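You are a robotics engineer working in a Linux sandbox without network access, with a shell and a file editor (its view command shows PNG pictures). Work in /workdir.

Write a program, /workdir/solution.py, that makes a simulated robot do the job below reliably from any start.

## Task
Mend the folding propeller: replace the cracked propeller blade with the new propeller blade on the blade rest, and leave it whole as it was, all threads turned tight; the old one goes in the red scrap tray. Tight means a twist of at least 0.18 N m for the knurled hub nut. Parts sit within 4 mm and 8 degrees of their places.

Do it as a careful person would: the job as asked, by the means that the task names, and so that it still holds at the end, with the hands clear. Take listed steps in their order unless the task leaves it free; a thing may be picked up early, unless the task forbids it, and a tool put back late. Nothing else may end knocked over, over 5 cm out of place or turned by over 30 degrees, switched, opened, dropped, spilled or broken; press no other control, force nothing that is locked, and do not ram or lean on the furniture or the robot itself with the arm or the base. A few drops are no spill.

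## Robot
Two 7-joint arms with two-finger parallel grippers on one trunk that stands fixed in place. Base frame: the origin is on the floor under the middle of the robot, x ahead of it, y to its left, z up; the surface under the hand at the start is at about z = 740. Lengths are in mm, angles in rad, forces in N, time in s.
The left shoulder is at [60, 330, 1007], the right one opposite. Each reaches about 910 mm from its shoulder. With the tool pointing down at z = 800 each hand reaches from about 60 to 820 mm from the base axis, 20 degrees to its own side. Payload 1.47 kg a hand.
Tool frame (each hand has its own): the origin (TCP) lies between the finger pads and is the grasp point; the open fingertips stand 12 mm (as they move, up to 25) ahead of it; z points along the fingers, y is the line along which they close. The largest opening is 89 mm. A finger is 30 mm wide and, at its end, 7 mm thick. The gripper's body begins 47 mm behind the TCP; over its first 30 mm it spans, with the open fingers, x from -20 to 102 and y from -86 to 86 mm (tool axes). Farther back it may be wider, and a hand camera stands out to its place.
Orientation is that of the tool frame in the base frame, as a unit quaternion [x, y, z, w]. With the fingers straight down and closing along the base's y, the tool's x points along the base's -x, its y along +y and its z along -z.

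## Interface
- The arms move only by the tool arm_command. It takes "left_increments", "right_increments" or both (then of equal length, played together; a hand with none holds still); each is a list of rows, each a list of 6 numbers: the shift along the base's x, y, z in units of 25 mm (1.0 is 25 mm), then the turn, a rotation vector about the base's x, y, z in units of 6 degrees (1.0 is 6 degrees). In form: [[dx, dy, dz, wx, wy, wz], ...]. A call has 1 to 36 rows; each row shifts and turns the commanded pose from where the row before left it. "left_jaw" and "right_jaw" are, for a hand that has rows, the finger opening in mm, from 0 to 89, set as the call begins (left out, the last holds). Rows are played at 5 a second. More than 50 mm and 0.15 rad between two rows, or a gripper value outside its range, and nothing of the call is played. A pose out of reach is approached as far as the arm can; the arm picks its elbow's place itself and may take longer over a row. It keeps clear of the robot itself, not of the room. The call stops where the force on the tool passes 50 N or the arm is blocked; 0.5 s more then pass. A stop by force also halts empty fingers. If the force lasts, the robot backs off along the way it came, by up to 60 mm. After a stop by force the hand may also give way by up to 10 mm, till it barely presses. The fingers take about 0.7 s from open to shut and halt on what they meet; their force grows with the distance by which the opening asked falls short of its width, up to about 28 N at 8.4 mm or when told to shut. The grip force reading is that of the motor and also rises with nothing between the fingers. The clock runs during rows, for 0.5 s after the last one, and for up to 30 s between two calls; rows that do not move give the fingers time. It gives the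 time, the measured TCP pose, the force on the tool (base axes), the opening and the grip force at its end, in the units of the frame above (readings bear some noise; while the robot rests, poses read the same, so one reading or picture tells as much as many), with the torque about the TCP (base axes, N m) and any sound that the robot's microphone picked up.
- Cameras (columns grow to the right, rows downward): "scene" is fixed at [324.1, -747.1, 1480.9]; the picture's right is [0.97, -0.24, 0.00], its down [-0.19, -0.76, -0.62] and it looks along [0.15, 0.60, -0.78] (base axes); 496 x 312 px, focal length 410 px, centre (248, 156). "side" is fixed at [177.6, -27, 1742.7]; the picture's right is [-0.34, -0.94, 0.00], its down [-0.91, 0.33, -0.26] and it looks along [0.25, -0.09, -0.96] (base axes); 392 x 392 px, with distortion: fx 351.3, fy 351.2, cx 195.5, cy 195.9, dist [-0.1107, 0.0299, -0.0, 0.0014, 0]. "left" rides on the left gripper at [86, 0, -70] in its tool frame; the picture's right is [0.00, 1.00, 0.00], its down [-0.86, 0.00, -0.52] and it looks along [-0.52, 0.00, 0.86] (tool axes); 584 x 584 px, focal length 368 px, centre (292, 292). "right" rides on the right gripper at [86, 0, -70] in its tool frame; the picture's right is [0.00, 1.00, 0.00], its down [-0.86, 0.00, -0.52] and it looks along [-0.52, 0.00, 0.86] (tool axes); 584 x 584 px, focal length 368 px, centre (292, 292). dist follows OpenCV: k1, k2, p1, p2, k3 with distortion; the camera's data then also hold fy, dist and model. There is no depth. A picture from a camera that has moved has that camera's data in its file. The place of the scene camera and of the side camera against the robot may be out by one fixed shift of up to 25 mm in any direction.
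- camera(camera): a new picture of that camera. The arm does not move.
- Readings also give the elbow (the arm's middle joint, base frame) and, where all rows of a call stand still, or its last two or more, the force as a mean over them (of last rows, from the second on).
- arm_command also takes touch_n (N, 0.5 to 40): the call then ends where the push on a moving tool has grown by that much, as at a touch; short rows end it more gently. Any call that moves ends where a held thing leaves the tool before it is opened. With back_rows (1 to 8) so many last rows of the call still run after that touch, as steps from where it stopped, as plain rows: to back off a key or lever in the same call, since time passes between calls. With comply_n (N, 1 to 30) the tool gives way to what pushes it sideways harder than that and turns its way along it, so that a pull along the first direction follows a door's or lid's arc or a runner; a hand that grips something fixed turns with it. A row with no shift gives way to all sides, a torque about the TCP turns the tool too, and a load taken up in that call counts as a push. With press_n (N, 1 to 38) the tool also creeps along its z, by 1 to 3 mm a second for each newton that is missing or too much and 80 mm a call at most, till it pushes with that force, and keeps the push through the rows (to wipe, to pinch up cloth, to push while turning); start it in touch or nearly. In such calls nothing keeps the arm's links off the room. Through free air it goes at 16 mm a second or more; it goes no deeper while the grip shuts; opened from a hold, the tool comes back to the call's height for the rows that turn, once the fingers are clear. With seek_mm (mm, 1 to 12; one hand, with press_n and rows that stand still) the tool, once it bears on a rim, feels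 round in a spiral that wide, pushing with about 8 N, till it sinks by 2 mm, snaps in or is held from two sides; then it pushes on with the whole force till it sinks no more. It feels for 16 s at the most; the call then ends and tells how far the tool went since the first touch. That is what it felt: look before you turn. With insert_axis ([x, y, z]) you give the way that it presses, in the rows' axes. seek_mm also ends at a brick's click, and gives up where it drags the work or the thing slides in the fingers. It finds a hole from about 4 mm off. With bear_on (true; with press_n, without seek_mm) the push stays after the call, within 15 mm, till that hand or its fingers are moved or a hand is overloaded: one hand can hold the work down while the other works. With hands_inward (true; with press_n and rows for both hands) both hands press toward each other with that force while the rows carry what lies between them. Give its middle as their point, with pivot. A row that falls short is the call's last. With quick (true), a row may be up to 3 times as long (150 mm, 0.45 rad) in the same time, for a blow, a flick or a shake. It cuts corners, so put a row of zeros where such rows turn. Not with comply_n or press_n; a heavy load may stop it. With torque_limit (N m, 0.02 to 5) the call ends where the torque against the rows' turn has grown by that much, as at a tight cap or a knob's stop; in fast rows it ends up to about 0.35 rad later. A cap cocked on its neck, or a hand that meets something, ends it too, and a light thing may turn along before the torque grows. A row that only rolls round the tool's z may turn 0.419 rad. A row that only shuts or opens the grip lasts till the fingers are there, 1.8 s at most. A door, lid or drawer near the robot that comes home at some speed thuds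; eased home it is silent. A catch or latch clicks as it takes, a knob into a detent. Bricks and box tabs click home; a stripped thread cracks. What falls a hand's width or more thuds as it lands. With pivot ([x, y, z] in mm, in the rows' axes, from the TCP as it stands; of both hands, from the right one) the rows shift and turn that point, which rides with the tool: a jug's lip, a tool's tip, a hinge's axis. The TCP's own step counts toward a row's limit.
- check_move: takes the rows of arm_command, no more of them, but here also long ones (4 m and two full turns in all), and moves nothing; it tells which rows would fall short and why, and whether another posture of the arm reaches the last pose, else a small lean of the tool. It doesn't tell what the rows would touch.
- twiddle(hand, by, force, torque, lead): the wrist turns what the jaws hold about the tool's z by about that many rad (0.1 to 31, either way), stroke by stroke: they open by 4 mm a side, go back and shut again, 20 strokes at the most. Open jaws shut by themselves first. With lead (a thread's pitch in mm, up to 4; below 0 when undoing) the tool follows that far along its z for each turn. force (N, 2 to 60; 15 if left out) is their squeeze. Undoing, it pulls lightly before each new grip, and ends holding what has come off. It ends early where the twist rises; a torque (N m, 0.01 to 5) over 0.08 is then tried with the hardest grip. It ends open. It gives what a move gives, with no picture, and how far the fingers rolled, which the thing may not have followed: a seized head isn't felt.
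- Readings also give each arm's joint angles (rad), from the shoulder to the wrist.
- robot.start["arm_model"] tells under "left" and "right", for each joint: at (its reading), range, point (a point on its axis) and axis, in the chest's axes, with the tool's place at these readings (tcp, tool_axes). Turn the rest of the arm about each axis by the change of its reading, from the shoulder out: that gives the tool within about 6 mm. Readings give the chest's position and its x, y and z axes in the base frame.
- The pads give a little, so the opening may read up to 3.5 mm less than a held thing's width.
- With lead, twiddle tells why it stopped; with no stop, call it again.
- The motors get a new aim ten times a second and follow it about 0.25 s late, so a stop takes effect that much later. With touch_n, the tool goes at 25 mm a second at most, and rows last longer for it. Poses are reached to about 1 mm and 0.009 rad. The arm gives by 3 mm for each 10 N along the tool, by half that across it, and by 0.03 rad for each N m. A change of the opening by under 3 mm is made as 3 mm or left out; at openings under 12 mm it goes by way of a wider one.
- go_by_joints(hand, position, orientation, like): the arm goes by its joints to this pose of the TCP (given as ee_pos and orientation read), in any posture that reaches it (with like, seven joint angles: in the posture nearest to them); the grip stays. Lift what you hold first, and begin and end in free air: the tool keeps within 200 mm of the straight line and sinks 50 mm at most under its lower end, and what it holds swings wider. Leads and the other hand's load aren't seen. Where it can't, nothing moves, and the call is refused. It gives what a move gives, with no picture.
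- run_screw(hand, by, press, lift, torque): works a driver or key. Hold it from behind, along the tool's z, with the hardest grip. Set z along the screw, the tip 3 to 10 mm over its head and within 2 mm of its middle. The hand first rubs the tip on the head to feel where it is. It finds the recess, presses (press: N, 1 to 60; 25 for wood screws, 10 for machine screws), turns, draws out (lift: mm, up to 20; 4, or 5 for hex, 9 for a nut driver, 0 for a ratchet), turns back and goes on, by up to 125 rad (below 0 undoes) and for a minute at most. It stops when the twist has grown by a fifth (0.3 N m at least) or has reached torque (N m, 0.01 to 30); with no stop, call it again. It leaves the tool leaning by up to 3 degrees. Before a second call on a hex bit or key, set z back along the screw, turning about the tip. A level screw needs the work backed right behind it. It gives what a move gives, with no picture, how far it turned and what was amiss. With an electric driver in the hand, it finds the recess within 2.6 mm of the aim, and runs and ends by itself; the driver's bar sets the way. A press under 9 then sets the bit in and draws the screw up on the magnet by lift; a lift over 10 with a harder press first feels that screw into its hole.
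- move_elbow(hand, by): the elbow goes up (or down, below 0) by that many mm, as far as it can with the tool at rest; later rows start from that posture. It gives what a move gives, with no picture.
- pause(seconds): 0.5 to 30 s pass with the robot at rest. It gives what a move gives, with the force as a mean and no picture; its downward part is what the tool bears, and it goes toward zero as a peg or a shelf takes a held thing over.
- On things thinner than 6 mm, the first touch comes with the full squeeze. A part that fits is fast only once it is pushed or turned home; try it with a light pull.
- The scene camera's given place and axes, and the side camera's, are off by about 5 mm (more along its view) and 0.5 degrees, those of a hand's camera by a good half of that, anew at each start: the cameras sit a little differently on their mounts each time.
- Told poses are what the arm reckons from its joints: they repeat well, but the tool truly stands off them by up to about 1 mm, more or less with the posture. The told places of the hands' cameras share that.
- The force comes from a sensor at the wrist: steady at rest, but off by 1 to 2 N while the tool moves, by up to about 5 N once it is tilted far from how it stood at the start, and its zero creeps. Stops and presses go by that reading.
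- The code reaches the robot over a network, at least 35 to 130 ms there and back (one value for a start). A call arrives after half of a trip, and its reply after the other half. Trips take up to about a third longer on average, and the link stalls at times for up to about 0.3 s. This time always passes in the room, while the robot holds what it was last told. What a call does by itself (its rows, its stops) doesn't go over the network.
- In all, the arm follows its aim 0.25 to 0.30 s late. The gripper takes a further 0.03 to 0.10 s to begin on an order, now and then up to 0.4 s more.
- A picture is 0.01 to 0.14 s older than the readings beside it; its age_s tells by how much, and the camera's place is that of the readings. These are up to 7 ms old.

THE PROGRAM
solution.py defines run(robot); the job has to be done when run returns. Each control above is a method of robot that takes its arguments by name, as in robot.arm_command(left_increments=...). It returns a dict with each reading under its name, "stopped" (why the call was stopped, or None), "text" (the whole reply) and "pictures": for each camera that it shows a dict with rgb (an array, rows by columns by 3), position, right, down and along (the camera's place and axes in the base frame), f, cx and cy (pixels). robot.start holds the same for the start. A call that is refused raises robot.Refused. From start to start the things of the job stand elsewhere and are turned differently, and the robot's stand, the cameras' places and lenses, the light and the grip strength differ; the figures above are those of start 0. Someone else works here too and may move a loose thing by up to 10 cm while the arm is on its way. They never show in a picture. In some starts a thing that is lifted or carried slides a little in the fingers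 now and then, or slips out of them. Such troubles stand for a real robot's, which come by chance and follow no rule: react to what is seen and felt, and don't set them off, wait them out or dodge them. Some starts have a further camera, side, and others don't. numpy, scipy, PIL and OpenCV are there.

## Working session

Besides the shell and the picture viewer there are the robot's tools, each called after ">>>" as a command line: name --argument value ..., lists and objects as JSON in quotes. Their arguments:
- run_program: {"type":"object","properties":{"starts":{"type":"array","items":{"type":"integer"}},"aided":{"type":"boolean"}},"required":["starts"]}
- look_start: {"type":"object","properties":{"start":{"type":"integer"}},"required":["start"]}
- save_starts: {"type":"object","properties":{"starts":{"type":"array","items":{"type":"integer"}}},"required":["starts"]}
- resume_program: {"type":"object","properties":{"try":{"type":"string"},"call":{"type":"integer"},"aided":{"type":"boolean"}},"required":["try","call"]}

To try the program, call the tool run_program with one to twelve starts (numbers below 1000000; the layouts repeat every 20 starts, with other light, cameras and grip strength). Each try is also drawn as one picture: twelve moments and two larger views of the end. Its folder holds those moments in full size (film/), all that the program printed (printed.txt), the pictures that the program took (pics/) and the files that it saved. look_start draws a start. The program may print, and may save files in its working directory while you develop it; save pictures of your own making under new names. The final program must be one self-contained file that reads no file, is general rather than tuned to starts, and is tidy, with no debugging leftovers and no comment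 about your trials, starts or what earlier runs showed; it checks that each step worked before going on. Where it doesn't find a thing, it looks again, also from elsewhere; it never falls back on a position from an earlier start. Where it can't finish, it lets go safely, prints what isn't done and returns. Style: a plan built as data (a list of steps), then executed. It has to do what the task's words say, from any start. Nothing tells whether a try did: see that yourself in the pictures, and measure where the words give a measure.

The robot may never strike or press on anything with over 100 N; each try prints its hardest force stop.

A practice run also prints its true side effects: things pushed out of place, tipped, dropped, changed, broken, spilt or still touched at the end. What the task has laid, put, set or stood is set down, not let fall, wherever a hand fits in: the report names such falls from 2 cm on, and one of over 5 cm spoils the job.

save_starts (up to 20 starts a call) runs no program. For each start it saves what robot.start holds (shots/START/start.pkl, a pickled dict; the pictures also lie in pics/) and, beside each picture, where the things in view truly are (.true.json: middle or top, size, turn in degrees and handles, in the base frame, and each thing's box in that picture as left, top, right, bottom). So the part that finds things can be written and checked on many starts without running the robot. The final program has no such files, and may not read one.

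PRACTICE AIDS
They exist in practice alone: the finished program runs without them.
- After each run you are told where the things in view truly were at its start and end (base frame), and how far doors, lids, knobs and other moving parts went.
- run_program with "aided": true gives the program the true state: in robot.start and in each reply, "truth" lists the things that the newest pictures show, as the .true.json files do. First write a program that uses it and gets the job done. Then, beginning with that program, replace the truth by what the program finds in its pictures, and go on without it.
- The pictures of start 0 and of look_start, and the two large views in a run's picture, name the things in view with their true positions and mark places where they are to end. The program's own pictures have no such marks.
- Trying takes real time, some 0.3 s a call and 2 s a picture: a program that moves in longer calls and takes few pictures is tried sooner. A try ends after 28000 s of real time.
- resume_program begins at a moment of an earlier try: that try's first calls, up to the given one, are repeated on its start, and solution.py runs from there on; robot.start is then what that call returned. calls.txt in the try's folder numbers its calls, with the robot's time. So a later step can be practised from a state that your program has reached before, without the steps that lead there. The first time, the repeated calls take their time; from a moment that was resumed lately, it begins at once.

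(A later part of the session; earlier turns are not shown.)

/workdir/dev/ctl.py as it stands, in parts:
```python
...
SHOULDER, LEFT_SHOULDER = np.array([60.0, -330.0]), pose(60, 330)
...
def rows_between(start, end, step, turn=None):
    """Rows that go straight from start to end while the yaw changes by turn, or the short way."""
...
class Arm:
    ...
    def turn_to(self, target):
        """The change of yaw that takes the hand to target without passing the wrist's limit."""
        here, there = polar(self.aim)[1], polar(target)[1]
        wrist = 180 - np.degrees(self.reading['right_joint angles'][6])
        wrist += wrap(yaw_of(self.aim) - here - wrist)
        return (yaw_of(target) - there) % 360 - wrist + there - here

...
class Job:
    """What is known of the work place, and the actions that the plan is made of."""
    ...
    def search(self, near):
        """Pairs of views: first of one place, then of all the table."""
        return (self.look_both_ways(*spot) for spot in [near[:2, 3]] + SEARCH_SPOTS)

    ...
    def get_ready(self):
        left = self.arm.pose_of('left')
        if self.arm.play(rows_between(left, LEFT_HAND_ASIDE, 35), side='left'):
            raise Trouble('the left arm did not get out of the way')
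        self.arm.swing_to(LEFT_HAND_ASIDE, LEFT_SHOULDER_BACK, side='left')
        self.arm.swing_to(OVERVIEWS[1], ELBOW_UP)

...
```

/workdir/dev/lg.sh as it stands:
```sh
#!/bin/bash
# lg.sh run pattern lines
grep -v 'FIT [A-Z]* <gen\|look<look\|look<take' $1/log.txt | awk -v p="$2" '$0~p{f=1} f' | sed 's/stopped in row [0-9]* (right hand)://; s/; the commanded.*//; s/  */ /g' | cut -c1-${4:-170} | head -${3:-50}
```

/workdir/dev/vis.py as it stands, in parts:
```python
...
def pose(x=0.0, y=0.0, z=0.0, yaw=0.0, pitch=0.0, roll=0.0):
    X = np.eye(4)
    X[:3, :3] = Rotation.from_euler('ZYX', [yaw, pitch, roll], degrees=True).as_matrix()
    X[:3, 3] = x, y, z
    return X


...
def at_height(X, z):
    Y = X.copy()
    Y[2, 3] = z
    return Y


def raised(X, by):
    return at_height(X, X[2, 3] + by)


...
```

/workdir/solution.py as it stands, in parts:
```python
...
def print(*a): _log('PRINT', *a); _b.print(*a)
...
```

>>> run_program --starts '[3,17,8,5,6,12]' --aided true

```text
start 3: the program ran to its end; ended at 1339 s after 449 calls; force stops 0; side effects: none; picture: runs/032_start3/film.png
truly, at the start (base frame, mm): motor stand middle [414.0, -230.0, 795.0], turned -87.0 degrees; propeller blade middle [406.0, -477.0, 753.0], turned -116.0 degrees; propeller blade middle [409.0, -124.0, 804.0], turned 93.0 degrees; blade clamp middle [414.0, -231.0, 817.0], turned -87.0 degrees; spinner cap middle [414.0, -230.0, 842.0], turned -87.0 degrees; cracked propeller blade middle [419.0, -337.0, 804.0], turned -87.0 degrees; red scrap tray top [362.0, 43.0, 744.0], turned -87.0 degrees; blade rest middle [403.0, -482.0, 751.0], turned -116.0 degrees; red scrap tray middle [362.0, 43.0, 755.0], turned -87.0 degrees; leaflet middle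 [787.0, -344.0, 873.0], turned -95.0 degrees; chequered cloth middle [838.0, 119.0, 768.0], its own corners [[725.0, 177.0, 747.0], [740.0, 99.0, 743.0], [901.0, -4.0, 749.0], [991.0, 113.0, 756.0]], 20% lying open
truly, at the end (base frame, mm): motor stand middle [414.0, -231.0, 795.0], turned -87.0 degrees; propeller blade middle [417.0, -337.0, 804.0], turned -88.0 degrees; propeller blade middle [410.0, -125.0, 804.0], turned 92.0 degrees; blade clamp middle [414.0, -230.0, 817.0], turned -87.0 degrees; spinner cap middle [414.0, -231.0, 842.0], turned -152.0 degrees; cracked propeller blade middle [362.0, 42.0, 748.0], turned -87.0 degrees; red scrap tray top [362.0, 43.0, 744.0], turned -87.0 degrees; blade rest middle [404.0, -482.0, 751.0], turned -117.0 degrees; red scrap tray middle [362.0, 43.0, 755.0], turned -87.0 degrees; leaflet middle [787.0, -344.0, 873.0], turned -95.0 degrees
The propeller is mended, and the cracked blade is in the scrap tray.

start 17: the program ran to its end; ended at 1566 s after 580 calls; force stops 0; side effects: none; picture: runs/032_start17/film.png
truly, at the start (base frame, mm): motor stand middle [495.0, 53.0, 795.0], turned -90.0 degrees; propeller blade middle [297.0, -372.0, 753.0], turned -63.0 degrees; propeller blade middle [495.0, 160.0, 804.0], turned 90.0 degrees; blade clamp middle [495.0, 53.0, 817.0], turned -90.0 degrees; spinner cap middle [495.0, 53.0, 842.0], turned -90.0 degrees; cracked propeller blade middle [495.0, -53.0, 804.0], turned -90.0 degrees; red scrap tray top [265.0, 173.0, 744.0], turned -86.0 degrees; leaflet middle [741.0, -102.0, 873.0], turned -79.0 degrees; red scrap tray middle [265.0, 173.0, 755.0], turned -86.0 degrees; blade rest middle [299.0, -377.0, 751.0], turned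 -63.0 degrees
truly, at the end (base frame, mm): motor stand middle [495.0, 53.0, 795.0], turned -90.0 degrees; propeller blade middle [495.0, -53.0, 804.0], turned -90.0 degrees; propeller blade middle [495.0, 159.0, 804.0], turned 90.0 degrees; blade clamp middle [496.0, 54.0, 817.0], turned 90.0 degrees; knurled hub nut middle [459.0, -47.0, 752.0], turned -124.0 degrees; spinner cap middle [379.0, -150.0, 763.0], turned -89.0 degrees; cracked propeller blade middle [266.0, 161.0, 748.0], turned -86.0 degrees; red scrap tray top [265.0, 173.0, 744.0], turned -86.0 degrees; leaflet middle [742.0, -102.0, 873.0], turned -79.0 degrees
While trying to put the hub nut back: the hub nut slipped out of the fingers.
While trying to put the hub nut back: the hub nut is nowhere to be seen.
While trying to put the hub nut back: the hub nut is nowhere to be seen.
While trying to put the hub nut back: the hub nut is nowhere to be seen.
While trying to put the hub nut back: the hand fell short.
While trying to put the hub nut back: the hand fell short.
While trying to put the hub nut back: the hub nut is nowhere to be seen.
While trying to put the hub nut back: the hub nut is nowhere to be seen.
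Not done: put the hub nut back; tighten the hub nut; snap the spinner cap back on.

start 8: the program ran to its end; ended at 1725 s after 661 calls; force stops 0; side effects: none; picture: runs/032_start8/film.png
truly, at the start (base frame, mm): motor stand middle [432.0, -351.0, 795.0], turned -44.0 degrees; propeller blade middle [288.0, -494.0, 753.0], turned -90.0 degrees; propeller blade middle [355.0, -277.0, 804.0], turned 136.0 degrees; blade clamp middle [432.0, -351.0, 817.0], turned -44.0 degrees; spinner cap middle [432.0, -351.0, 842.0], turned -44.0 degrees; cracked propeller blade middle [509.0, -424.0, 804.0], turned -44.0 degrees; red scrap tray top [297.0, 36.0, 744.0], turned -84.0 degrees; red scrap tray middle [297.0, 36.0, 755.0], turned -84.0 degrees; blade rest middle [288.0, -500.0, 751.0], turned -90.0 degrees; chequered cloth middle [738.0, 119.0, 768.0], its own corners [[625.0, 177.0, 747.0], [640.0, 99.0, 743.0], [801.0, -4.0, 749.0], [891.0, 113.0, 756.0]], 20% lying open; leaflet middle [746.0, -313.0, 873.0], turned -96.0 degrees
truly, at the end (base frame, mm): motor stand middle [431.0, -351.0, 795.0], turned -44.0 degrees; propeller blade middle [508.0, -424.0, 804.0], turned -44.0 degrees; propeller blade middle [354.0, -278.0, 804.0], turned 137.0 degrees; blade clamp middle [432.0, -351.0, 817.0], turned -44.0 degrees; knurled hub nut middle [377.0, 114.0, 752.0], turned -119.0 degrees; spinner cap middle [471.0, -79.0, 763.0], turned 106.0 degrees; cracked propeller blade middle [303.0, 25.0, 748.0], turned -82.0 degrees; red scrap tray top [298.0, 37.0, 744.0], turned -84.0 degrees; red scrap tray middle [298.0, 37.0, 755.0], turned -84.0 degrees
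While trying to put the hub nut back: the hub nut slipped out of the fingers.
While trying to put the hub nut back: the hub nut is nowhere to be seen.
While trying to put the hub nut back: the hand fell short.
While trying to put the hub nut back: something is in the way of the hand.
While trying to put the hub nut back: the fingers met something over the hub nut.
While trying to put the hub nut back: the hub nut is nowhere to be seen.
While trying to put the hub nut back: the hand fell short.
While trying to put the hub nut back: the hub nut is nowhere to be seen.
Not done: put the hub nut back; tighten the hub nut; snap the spinner cap back on.

start 5: the program ran to its end; ended at 1340 s after 457 calls; force stops 0; side effects: none; picture: runs/032_start5/film.png
truly, at the start (base frame, mm): motor stand middle [506.0, -180.0, 795.0], turned -89.0 degrees; propeller blade middle [276.0, -357.0, 753.0], turned -106.0 degrees; propeller blade middle [504.0, -74.0, 804.0], turned 91.0 degrees; blade clamp middle [506.0, -180.0, 817.0], turned -89.0 degrees; spinner cap middle [506.0, -180.0, 842.0], turned -89.0 degrees; cracked propeller blade middle [507.0, -287.0, 804.0], turned -89.0 degrees; red scrap tray top [273.0, 174.0, 744.0], turned -97.0 degrees; red scrap tray middle [273.0, 174.0, 755.0], turned -97.0 degrees; blade rest middle [274.0, -362.0, 751.0], turned -106.0 degrees; leaflet middle [739.0, -90.0, 873.0], turned -88.0 degrees; orange t-shirt middle [704.0, -558.0, 786.0], its own corners (two of the hem, then the upper outer ends) [[802.0, -601.0, 742.0], [770.0, -583.0, 741.0], [801.0, -519.0, 770.0], [800.0, -533.0, 744.0]], the middle of its top edge [645.0, -537.0, 819.0], 12% lying open; chequered cloth middle [738.0, 269.0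, 768.0], its own corners [[625.0, 327.0, 747.0], [640.0, 249.0, 743.0], [801.0, 146.0, 749.0], [891.0, 263.0, 756.0]], 20% lying open
truly, at the end (base frame, mm): motor stand middle [506.0, -180.0, 795.0], turned -89.0 degrees; propeller blade middle [507.0, -287.0, 804.0], turned -89.0 degrees; propeller blade middle [505.0, -74.0, 804.0], turned 90.0 degrees; blade clamp middle [506.0, -181.0, 817.0], turned -90.0 degrees; spinner cap middle [506.0, -180.0, 842.0], turned -63.0 degrees; cracked propeller blade middle [272.0, 162.0, 748.0], turned -97.0 degrees; red scrap tray top [273.0, 174.0, 744.0], turned -97.0 degrees; leaflet middle [739.0, -90.0, 873.0], turned -88.0 degrees; blade rest middle [273.0, -362.0, 751.0], turned -106.0 degrees
The propeller is mended, and the cracked blade is in the scrap tray.

start 6: the program ran to its end; ended at 442 s after 179 calls; force stops 0; side effects: none; picture: runs/032_start6/film.png
truly, at the start (base frame, mm): motor stand middle [598.0, -174.0, 795.0], turned -103.0 degrees; propeller blade middle [348.0, -337.0, 744.0], turned -120.0 degrees; propeller blade middle [622.0, -70.0, 804.0], turned 77.0 degrees; blade clamp middle [598.0, -174.0, 817.0], turned -103.0 degrees; spinner cap middle [598.0, -174.0, 842.0], turned -103.0 degrees; cracked propeller blade middle [573.0, -278.0, 804.0], turned -103.0 degrees; red scrap tray top [388.0, 74.0, 744.0], turned -90.0 degrees; blade rest middle [400.0, -463.0, 751.0], turned -115.0 degrees; red scrap tray middle [388.0, 74.0, 755.0], turned -90.0 degrees; leaflet middle [817.0, -291.0, 873.0], turned -96.0 degrees
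truly, at the end (base frame, mm): motor stand middle [598.0, -174.0, 795.0], turned -103.0 degrees; propeller blade middle [348.0, -337.0, 744.0], turned -120.0 degrees; propeller blade middle [622.0, -70.0, 804.0], turned 77.0 degrees; blade clamp middle [598.0, -174.0, 817.0], turned -103.0 degrees; spinner cap middle [499.0, -698.0, 763.0], turned 67.0 degrees; cracked propeller blade middle [573.0, -278.0, 804.0], turned -103.0 degrees; red scrap tray top [388.0, 74.0, 744.0], turned -90.0 degrees; blade rest middle [400.0, -463.0, 751.0], turned -115.0 degrees; orange t-shirt middle [804.0, -659.0, 786.0], its own corners (two of the hem, then the upper outer ends) [[902.0, -702.0, 742.0], [870.0, -683.0, 741.0], [900.0, -619.0, 770.0], [900.0, -633.0, 744.0]], the middle of its top edge [745.0, -637.0, 819.0], 12% lying open
While trying to pull off the spinner cap: the spinner cap is not to be made out in the fingers.
While trying to pull off the spinner cap: something lies where the spinner cap was to go, or it hangs lower than it seems.
While trying to pull off the spinner cap: something lies where the spinner cap was to go, or it hangs lower than it seems.
While trying to pull off the spinner cap: something lies where the spinner cap was to go, or it hangs lower than it seems.
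While trying to pull off the spinner cap: there is no room on the table for the spinner cap.
While trying to pull off the spinner cap: there is no room on the table for the spinner cap.
While trying to pull off the spinner cap: there is no room on the table for the spinner cap.
While trying to pull off the spinner cap: there is no room on the table for the spinner cap.
Not done: pull off the spinner cap; undo the hub nut; lift off the blade clamp; make room over the scrap tray; put the cracked blade in the scrap tray; put the new blade on its pin; set the new blade straight; set the other blade straight; put the blade clamp back; put the hub nut back; tighten the hub nut; snap the spinner cap back on.

start 12: the program ran to its end; ended at 983 s after 304 calls; force stops 0; side effects: none; picture: runs/032_start12/film.png
truly, at the start (base frame, mm): motor stand middle [510.0, -262.0, 795.0], turned -81.0 degrees; propeller blade middle [371.0, -368.0, 753.0], turned -97.0 degrees; propeller blade middle [494.0, -157.0, 804.0], turned 99.0 degrees; blade clamp middle [510.0, -262.0, 817.0], turned -81.0 degrees; spinner cap middle [510.0, -262.0, 842.0], turned -81.0 degrees; cracked propeller blade middle [525.0, -367.0, 804.0], turned -81.0 degrees; red scrap tray top [332.0, 150.0, 744.0], turned -101.0 degrees; blade rest middle [370.0, -373.0, 751.0], turned -98.0 degrees; red scrap tray middle [332.0, 150.0, 755.0], turned -101.0 degrees; leaflet middle [752.0, -235.0, 873.0], turned -90.0 degrees; orange t-shirt middle [754.0, -608.0, 786.0], its own corners (two of the hem, then the upper outer ends) [[852.0, -651.0, 742.0], [820.0, -633.0, 741.0], [851.0, -569.0, 770.0], [850.0, -583.0, 744.0]], the middle of its top edge [695.0, -587.0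, 819.0], 12% lying open
truly, at the end (base frame, mm): motor stand middle [510.0, -262.0, 795.0], turned -81.0 degrees; propeller blade middle [525.0, -367.0, 804.0], turned -82.0 degrees; propeller blade middle [494.0, -157.0, 804.0], turned 99.0 degrees; blade clamp middle [510.0, -262.0, 817.0], turned -82.0 degrees; spinner cap middle [510.0, -262.0, 842.0], turned 6.0 degrees; cracked propeller blade middle [328.0, 151.0, 748.0], turned -105.0 degrees; red scrap tray top [332.0, 150.0, 744.0], turned -101.0 degrees; leaflet middle [752.0, -235.0, 873.0], turned -90.0 degrees; blade rest middle [370.0, -374.0, 751.0], turned -98.0 degrees
While trying to undo the hub nut: there is no room on the table for the hub nut.
While trying to lift off the blade clamp: there is no room on the table for the blade clamp.
The propeller is mended, and the cracked blade is in the scrap tray.
```

```bash
cd /workdir; for s in 17 8; do grep -B9 -m1 'PRINT.*slipped' runs/032_start$s/log.txt | sed 's/stopped in row [0-9]* (right hand)://; s/; the commanded.*//; s/  */ /g' | cut -c1-180; echo; done; dev/lg.sh runs/032_start6 'TUMBLE spinner' 4000 170 | grep 'FOUND\|PRINT\|GRIP\|TUMBLE\|feel<turn\|feel<lay\|measure_grip' | head -40
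```

```text
 PIC 56
 FIT NUT look_closely pic56 s=0.95 col=1.00 X=[ 408.2 -246.3 740.2 1.4 0.6 0.1] d=[-0.7 -1. 1.4 -2.3 -0.1 0. ]
FOUND hub nut 0 [ 408.2 -246.3 740.2 1.4 0.6 0.1] [([408.0, -247.0, 747.0], 180)]
329 move<rise<travel<reach_for t=956 [ 409.4 -246.9 822.4 0.2 -0.1 -60.1] F=[0.3, 0.3, 0.9] w=42.0 j3=-1.4 j7=-59 
330 move<travel<reach_for<take t=957 [ 408.6 -246.4 822.3 0.2 -0.1 -60.1] F=[0.4, 0.4, 1.0] w=42.0 j3=-1.4 j7=-59 
331 feel<close_in<reach_for<take t=960 [ 408.5 -247.2 766.9 -0.3 0.1 -60.1] F=[0.3, 0.4, 1.0] w=42.0 j3=-1.7 j7=-56 
332 set_opening<take<bring<start_thread t=961 [ 408.6 -247.2 766.9 -0.4 0. -60.1] F=[0.3, 0.4, 0.9] w=24.4 j3=-1.7 j7=-56 
333 feel<take<bring<start_thread t=964 [ 408.3 -246.9 796.7 -0.4 0. -60.1] F=[0.2, 0.4, 0.6] w=24.4 j3=-1.5 j7=-58 
334 move<rise<take<bring t=966 [ 408.1 -247.4 911.4 0. 0. -60. ] F=[0.2, 0.3, 0.9] w=0.0 j3=-1.2 j7=-63 the held thing left the tool
PRINT While trying to put the hub nut back: the hub nut slipped out of the fingers.

363 move<rise<turn_over<start_thread t=998 [455.2 175.1 825.5 -0.2 -33.9 -58.7] F=[0.5, -0.5, -0.6] w=26.0 j3=-0.1 j7=-56 
364 move<turn_over<start_thread t=1001 [472. 146.2 809.8 0.4 56.2 -58.3] F=[-0.8, -0.3, -1.0] w=26.0 j3=0.6 j7=-120 
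365 feel<turn_over<start_thread t=1006 [472.2 146.5 766.7 0.2 56.1 -58.3] F=[-1.1, -0.2, -0.2] w=26.0 j3=0.6 j7=-122 the force on the tool changed by as much as was asked
366 set_opening<let_go<turn_over<start_thread t=1008 [472.2 146.5 766.7 0.2 56.1 -58.3] F=[-0.8, 0.0, -0.8] w=42.0 j3=0.6 j7=-122 
367 move<rise<turn_over<start_thread t=1010 [471.7 146.4 830.3 0.2 56.1 -58.3] F=[-1.0, 0.1, -1.0] w=42.0 j3=0.6 j7=-118 
368 move<turn_over<start_thread t=1013 [455.1 175. 825.6 0.3 -34.1 -58.9] F=[0.4, 0.0, -0.5] w=42.0 j3=-0.1 j7=-55 
369 feel<close_in<turn_over<start_thread t=1016 [455. 175.4 770.4 0.3 -34.1 -58.9] F=[0.3, -0.2, -0.3] w=42.0 j3=-0.1 j7=-52 
370 set_opening<turn_over<start_thread t=1017 [454.9 175.4 770.5 0.3 -34.1 -58.9] F=[0.4, -0.3, -0.4] w=23.9 j3=-0.1 j7=-52 
371 move<rise<turn_over<start_thread t=1019 [454.8 175.2 825.2 0.3 -34.1 -58.9] F=[0.4, 0.0, -0.5] w=0.0 j3=-0.1 j7=-55 the held thing left the tool
PRINT While trying to put the hub nut back: the hub nut slipped out of the fingers.

TUMBLE spinner cap
 47 feel<lay<set_aside<turn_over t=111 [ 520.8 -504.2 769.7 0.3 -0. -118.2] F=[-0.4, 0.3, -0.7] w=44.0 j3=0.5 j7=-68 the force on the tool changed by as much as was asked
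 60 feel<turn_over<bring t=140 [ 516.5 -513.3 772.8 1. 75.7 -117. ] F=[-0.5, 0.9, 0.7] w=44.0 j3=0.9 j7=-133 the force on the tool changed by as much as was asked
TUMBLED spinner cap
FOUND spinner cap 1 [ 519.8 -519.7 739.2 -3.5 -13.8 42.2] [([513.0, -522.0, 763.0], 164)]
 FIT FALLEN_CAP measure_grip pic19 s=0.31 col=0.20 X=[ 523.6 -516.8 880.3 0.1 -14.2 41.9] d=[ 3.5 -0.6 -4.3 0. -0.3 -0.3]
PRINT While trying to pull off the spinner cap: the spinner cap is not to be made out in the fingers.
 81 feel<lay<set_aside<recover t=193 [ 508.2 -612.1 797.1 0.2 0.1 46.8] F=[-0.4, 0.5, 0.1] w=42.4 j3=0.3 j7=108 the force on the tool changed by as much as was asked
PRINT While trying to pull off the spinner cap: something lies where the spinner cap was to go, or it hangs lower than it seems.
 85 feel<lay<set_aside<recover t=205 [ 448. -648.3 797.1 0. 0. 76.8] F=[-0.2, 0.1, -0.3] w=42.4 j3=0.3 j7=70 the force on the tool changed by as much as was asked
PRINT While trying to pull off the spinner cap: something lies where the spinner cap was to go, or it hangs lower than it seems.
 91 feel<lay<set_aside<recover t=221 [ 412.6 -683.6 797.5 0.1 -0. -163.1] F=[-0.4, -0.1, -0.2] w=42.4 j3=0.3 j7=-54 the force on the tool changed by as much as was asked
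PRINT While trying to pull off the spinner cap: something lies where the spinner cap was to go, or it hangs lower than it seems.
 97 feel<lay<set_aside<recover t=236 [ 496.1 -708.2 797.3 -0. 0.2 -103.1] F=[-0.2, 0.2, 0.2] w=42.4 j3=0.4 j7=-107 the force on the tool changed by as much as was asked
FOUND spinner cap 1 [ 494.9 -714.1 742.5 0.9 -28.9 -106.5] [([497.0, -701.0, 763.0], 180)]
 FIT FALLEN_CAP measure_grip pic21 s=0.77 col=0.86 X=[ 494.8 -714.2 887.8 0.2 -29.3 -106.6] d=[ 0.8 0. -0.5 0. -0.3 -0.1]
 GRIP spinner cap [ 4. 0. -31.1 0.1 -29.3 -0.3]
PRINT While trying to pull off the spinner cap: there is no room on the table for the spinner cap.
111 feel<lay<set_aside<recover t=265 [ 495.6 -707.6 773.4 0.1 0.1 -103.3] F=[-0.2, -0.2, -0.1] w=42.4 j3=0.4 j7=-106 the force on the tool changed by as much as was asked
FOUND spinner cap 1 [ 496.7 -710.4 742.8 0.1 -28.3 -96.4] [([498.0, -698.0, 763.0], 180)]
 FIT FALLEN_CAP measure_grip pic26 s=0.77 col=0.89 X=[ 496. -711.5 887.3 -0.8 -29.3 -94.7] d=[ 1.1 0.1 -0.6 0. -1.1 1.5]
 GRIP spinner cap [ 4.2 0.1 -30.8 -0.8 -29.3 2. ]
PRINT While trying to pull off the spinner cap: there is no room on the table for the spinner cap.
132 feel<lay<set_aside<recover t=321 [ 495.7 -708. 773.8 0. 0. -103. ] F=[-0.4, 0.3, -0.1] w=42.9 j3=0.4 j7=-106 the force on the tool changed by as much as was asked
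FOUND spinner cap 1 [ 494.5 -710.8 742.8 0.1 -28.2 -105. ] [([497.0, -699.0, 763.0], 180)]
 FIT FALLEN_CAP measure_grip pic31 s=0.79 col=0.87 X=[ 494.8 -711.7 887. 0.4 -29.3 -106. ] d=[ 0.9 0.1 -0.4 -0. -1.1 -0.9]
 GRIP spinner cap [ 3.6 0.1 -30.8 0.5 -29.2 -1.1]
PRINT While trying to pull off the spinner cap: there is no room on the table for the spinner cap.
153 feel<lay<set_aside<recover t=377 [ 496.4 -708.1 774.1 -0.1 -0.1 -103. ] F=[-0.3, -0.1, 0.4] w=42.4 j3=0.4 j7=-105 the force on the tool changed by as much as was aske
FOUND spinner cap 1 [ 496.4 -686.7 741.7 0.2 -29.9 101. ] [([499.0, -698.0, 763.0], 180)]
 FIT FALLEN_CAP measure_grip pic36 s=0.69 col=0.51 X=[ 496.5 -688.2 889.9 0.7 -28.9 100.1] d=[-0.5 -0.4 1.6 -0. 1.1 -0.9]
 GRIP spinner cap [ 2. -0.4 -30.3 0.5 -28.9 -1. ]
PRINT While trying to pull off the spinner cap: there is no room on the table for the spinner cap.
176 feel<lay<set_aside<withdraw t=436 [ 496.3 -707.7 772.9 0. 0. -103.2] F=[-0.4, 0.1, -0.1] w=42.9 j3=0.3 j7=-107 the force on the tool changed by as much as was asked
PRINT Not done: pull off the spinner cap; undo the hub nut; lift off the blade clamp; make room over the scrap tray; put the cracked blade in the scrap tray; put the new 
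```

```bash
cd /workdir; dev/lg.sh runs/032_start6 'FOUND spinner cap 1' 12 170;  python dev/u0.py runs/032_start6 1 2 18 19
```

```text
FOUND spinner cap 1 [ 519.8 -519.7 739.2 -3.5 -13.8 42.2] [([513.0, -522.0, 763.0], 164)]
 72 move<travel<reach_for<take t=173 [ 518.8 -519.9 827. -0. 0.3 42.2] F=[-0.4, 0.2, -0.4] w=59.9 j3=0.3 j7=121 
 73 feel<travel<reach_for<take t=174 [ 518.9 -519.8 826.2 -0. 0.3 42.2] F=[-0.3, 0.1, -0.5] w=59.9 j3=0.4 j7=122 
 74 feel<close_in<reach_for<take t=178 [ 518.7 -520.4 770.6 -0. 0.3 42.2] F=[-0.4, 0.5, -0.1] w=59.9 j3=0.3 j7=125 
 75 set_opening<take<bring t=179 [ 518.6 -520.5 770.7 -0. 0.3 42.2] F=[-0.6, 0.5, 0.0] w=43.2 j3=0.3 j7=125 
 76 feel<take<bring t=182 [ 519. -520.8 796.2 -0. 0.3 42.2] F=[-0.5, 0.4, -0.4] w=43.2 j3=0.3 j7=123 
 77 move<rise<take<bring t=184 [ 518.9 -520.3 915.1 0. 0.1 42.3] F=[-0.2, 0.2, -0.7] w=42.4 j3=0.4 j7=118 
 PIC 19
 FIT FALLEN_CAP measure_grip pic19 s=0.31 col=0.20 X=[ 523.6 -516.8 880.3 0.1 -14.2 41.9] d=[ 3.5 -0.6 -4.3 0. -0.3 -0.3]
PRINT While trying to pull off the spinner cap: the spinner cap is not to be made out in the fingers.
 79 move<travel<lay<set_aside t=186 [ 507.8 -612.4 915.5 0.2 0.1 46.8] F=[-0.5, 0.3, -0.5] w=42.4 j3=0.3 j7=105 
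 80 feel<travel<lay<set_aside t=192 [ 508.1 -612.1 797.6 0.2 0.1 46.8] F=[-0.6, 0.4, -0.3] w=42.4 j3=0.3 j7=108 
```

View /tmp/m.png

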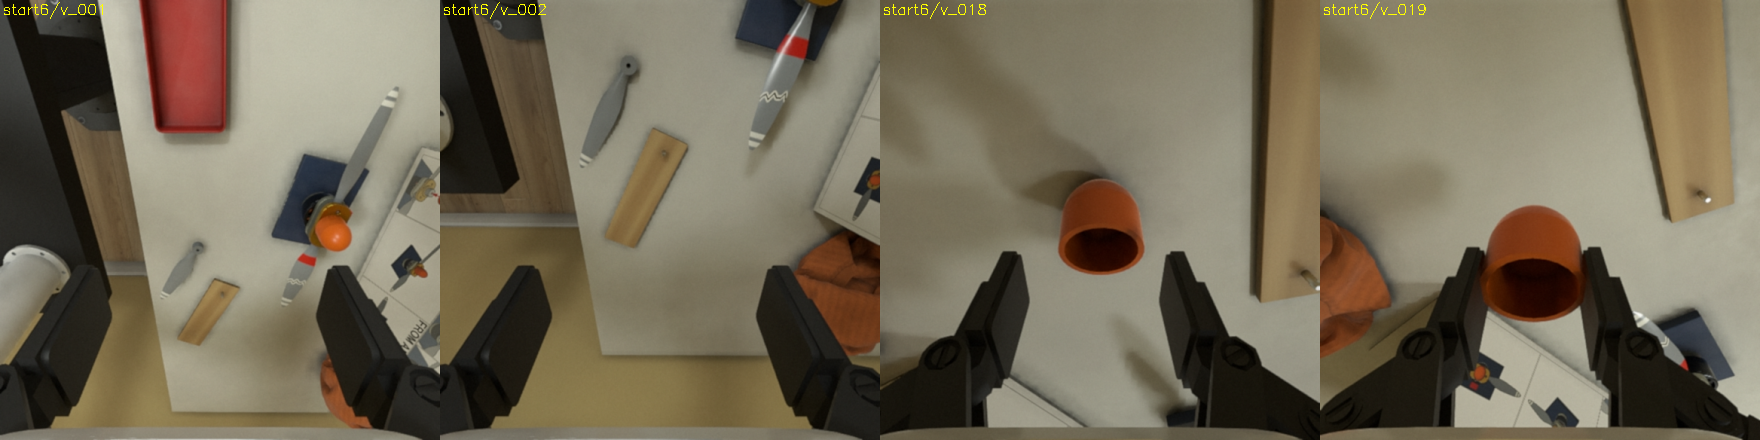

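```bash
cd /workdir; ls -lt dev | head -20; grep -l check_move dev/*.py; ls -d runs/029* runs/027* ; ls runs/029*/ | head -20; cat runs/029*/printed.txt | head -30 | cut -c1-200
```

```text
total 500
-rw-r--r-- 1 agent agent  1103 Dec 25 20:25 u4.py
-rw-r--r-- 1 agent agent 42350 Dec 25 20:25 ctl.py
-rw-r--r-- 1 agent agent 23211 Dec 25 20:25 vis.py
-rw-r--r-- 1 agent agent   956 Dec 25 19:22 tumblehook.py
-rw-r--r-- 1 agent agent 22271 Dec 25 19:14 vis_028.py
-rw-r--r-- 1 agent agent 38479 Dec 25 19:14 ctl_028.py
-rw-r--r-- 1 agent agent 63542 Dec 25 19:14 solution_028.py
-rwxr-xr-x 1 agent agent   184 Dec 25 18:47 chk.sh
-rw-r--r-- 1 agent agent  2792 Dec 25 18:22 hook.py
-rwxr-xr-x 1 agent agent   246 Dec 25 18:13 lg.sh
-rw-r--r-- 1 agent agent  1465 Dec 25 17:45 drophook.py
-rw-r--r-- 1 agent agent  1059 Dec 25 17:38 u3.py
-rw-r--r-- 1 agent agent   996 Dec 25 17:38 u2.py
-rw-r--r-- 1 agent agent 60316 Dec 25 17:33 solution_020.py
-rw-r--r-- 1 agent agent  2909 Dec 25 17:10 u1.py
-rw-r--r-- 1 agent agent  2270 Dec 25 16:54 droptest.py
-rw-r--r-- 1 agent agent 20654 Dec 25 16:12 vis_015.py
-rw-r--r-- 1 agent agent 30954 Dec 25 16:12 ctl_015.py
-rw-r--r-- 1 agent agent   666 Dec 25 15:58 t7.py
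runs/027_start79
runs/029_start0
calls.txt
film
film.png
pics
printed.txt
solution.py
every row is in reach
-30  40  . . . . x x
-30  60  . . . . x x
-30  80  . . . . . x
-30 100  . . . . . .
-30 120  . . . . . .
-30 140  . . . . . .
-30 220  x . . . . .
-30 240  . . . . . .
-30 260  . . . . . .
-30 280  . . . . . x
-30 300  . . . . x x
-30 320  . . . . x x
20  40  . . . . x x
right hand would fall short: row 8, 9, 10 (row 8: the arm is stretched; short by 4.0 mm and 0.209 rad; no clear posture reaches the last pose from here)
20  60  . . . . x x
20  80  . . . . . x
20 100  . . . . . .
20 120  . . . . . .
20 140  . . . . . .
20 220  x . . . . .
20 240  . . . . . .
20 260  . . . . . .
20 280  . . . . . x
20 300  . . . . x x
20 320  . . . . x x
55  40  x . . . x x
55  60  x . . . x x
55  80  x x . . . x
55 100  x x . . . .
```

```bash
cd /workdir; tail -22 runs/029_start0/solution.py; sed -n 30,100p runs/029_start0/printed.txt | cut -c1-160
```

```text
      for wrist in (40, 60, 80, 100, 120, 140, 220, 240, 260, 280, 300, 320):
        line = ''
        for dist in (250, 330, 410, 490, 570, 640):
            H = pose(*SHOULDER, 765, bearing) @ pose(dist, yaw=wrist)
            rows, last = [], arm.aim
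            def seg(A, B, n, turn=None):
                r = np.array(rows_between(A, B, 1e9, turn)[:-1]); k = max(1, len(r) // n)
                out = []
                for i in range(0, len(r), k):
                    c = r[i:i + k]; R = Rotation.identity()
                    for q in c: R = Rotation.from_rotvec(np.radians(6 * q[3:])) * R
                    out.append(list(c[:, :3].sum(0)) + list(np.degrees(R.as_rotvec()) / 6))
                return out
            A = at_height(H, 915); rows += seg(last, A, 4, arm.turn_to(H))
            B = H @ pose(pitch=-22); rows += seg(A, B, 1)
            C = raised(H, 30) @ pose(pitch=68); rows += seg(B, C, 4)
            D = raised(C, -38); rows += seg(C, D, 1)
            r = robot.check_move(right_increments=rows)
            t = r['text']
            if first or (bearing, wrist, dist) == (20, 60, 640): print(t[:500]); first = False
            line += ' x' if 'short' in t and 'no row' not in t.lower() and 'none' not in t.lower() else ' .'
        print(bearing, f'{wrist:3d}', line)
55 100  x x . . . .
55 120  x x . . . .
55 140  x x . . . .
55 220  x . . . . .
55 240  x . . . . .
55 260  x . . . . .
55 280  . . . . . x
55 300  . . . . x x
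55 320  . . . . x x
```

```bash
cd /workdir; cat dev/vis.py dev/ctl.py > solution.py; cat >> solution.py <<'E'

def run(robot):
    job = Job(robot); job.get_ready(); arm = job.arm
    def seg(A, B, n, turn=None):
        r = np.array(rows_between(A, B, 1e9, turn)[:-1]); k = max(1, len(r) // n)
        out = []
        for i in range(0, len(r), k):
            c = r[i:i + k]; R = Rotation.identity()
            for q in c: R = Rotation.from_rotvec(np.radians(6 * q[3:])) * R
            out.append(list(c[:, :3].sum(0)) + list(np.degrees(R.as_rotvec()) / 6))
        return out
    import re
    for wrist in range(30, 331, 20):
        line = ''
        for bearing in (-45, -10, 25, 55):
            for dist in (250, 320, 390, 460, 530, 600, 660):
                H = pose(*SHOULDER, 768, bearing) @ pose(dist, yaw=wrist)
                A = at_height(H, 915); rows = seg(arm.aim, A, 3, arm.turn_to(H)); n0 = len(rows)
                B = H @ pose(pitch=-34); rows += seg(A, raised(B, 55), 1) + seg(raised(B, 55), B, 1); n1 = len(rows)
                C = raised(H, 40) @ pose(pitch=76); rows += seg(B, C, 5)
                rows += seg(C, raised(C, -42), 1)
                t = robot.check_move(right_increments=rows)['text']
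                m = re.search(r'short: row (\d+)', t)
                line += '.' if not m else 'a' if int(m.group(1)) <= n0 else 'b' if int(m.group(1)) <= n1 else 'c'
            line += '  '
        print(f'{wrist:3d}', line)
E
```

```text
(no output)
```

>>> run_program --starts '[0]' --aided true

```text
start 0: the program ran to its end; ended at 74 s after 451 calls; force stops 0; side effects: none; picture: runs/033_start0/film.png
truly, at the start (base frame, mm): motor stand middle [456.0, -118.0, 795.0], turned -82.0 degrees; propeller blade middle [375.0, -393.0, 753.0], turned -88.0 degrees; propeller blade middle [441.0, -12.0, 804.0], turned 98.0 degrees; blade clamp middle [456.0, -118.0, 817.0], turned -82.0 degrees; spinner cap middle [456.0, -118.0, 842.0], turned -82.0 degrees; cracked propeller blade middle [470.0, -224.0, 804.0], turned -82.0 degrees; red scrap tray top [395.0, 152.0, 744.0], turned -78.0 degrees; red scrap tray middle [395.0, 152.0, 755.0], turned -78.0 degrees; blade rest middle [375.0, -398.0, 751.0], turned -88.0 degrees
truly, at the end (base frame, mm): motor stand middle [456.0, -118.0, 795.0], turned -82.0 degrees; propeller blade middle [375.0, -393.0, 753.0], turned -88.0 degrees; propeller blade middle [441.0, -12.0, 804.0], turned 98.0 degrees; blade clamp middle [456.0, -118.0, 817.0], turned -82.0 degrees; spinner cap middle [456.0, -118.0, 842.0], turned -82.0 degrees; cracked propeller blade middle [470.0, -224.0, 804.0], turned -82.0 degrees; red scrap tray top [395.0, 152.0, 744.0], turned -78.0 degrees; blade rest middle [375.0, -398.0, 751.0], turned -88.0 degrees; leaflet middle [780.0, -247.0, 873.0], turned -90.0 degrees
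 30 b..cccc  b..cccc  b..cccc  b..cccc  
 50 ....ccc  ....ccc  ....ccc  b...ccc  
 70 .....cc  .....cc  .....cc  cc...cc  
 90 .......  ......c  .......  cc.....  
110 .......  .......  .......  ccc....  
130 ......b  ......b  ......b  ccc...b  
150 c....bb  c....bb  c....bb  ccc..bb  
170 cc...bb  cc...bb  cc...bb  cc...bb  
190 cc...bb  cc...bb  cc...bb  cc...bb  
210 c....bb  c....bb  c....bb  c....bb  
230 ......b  ......b  ......b  ......b  
250 .......  .......  .......  .......  
270 .......  .......  .......  .......  
290 .....cc  .....cc  .....cc  .....cc  
310 ....ccc  ....ccc  ....ccc  ....ccc  
330 b..cccc  b..cccc  b..cccc  b..cccc
```

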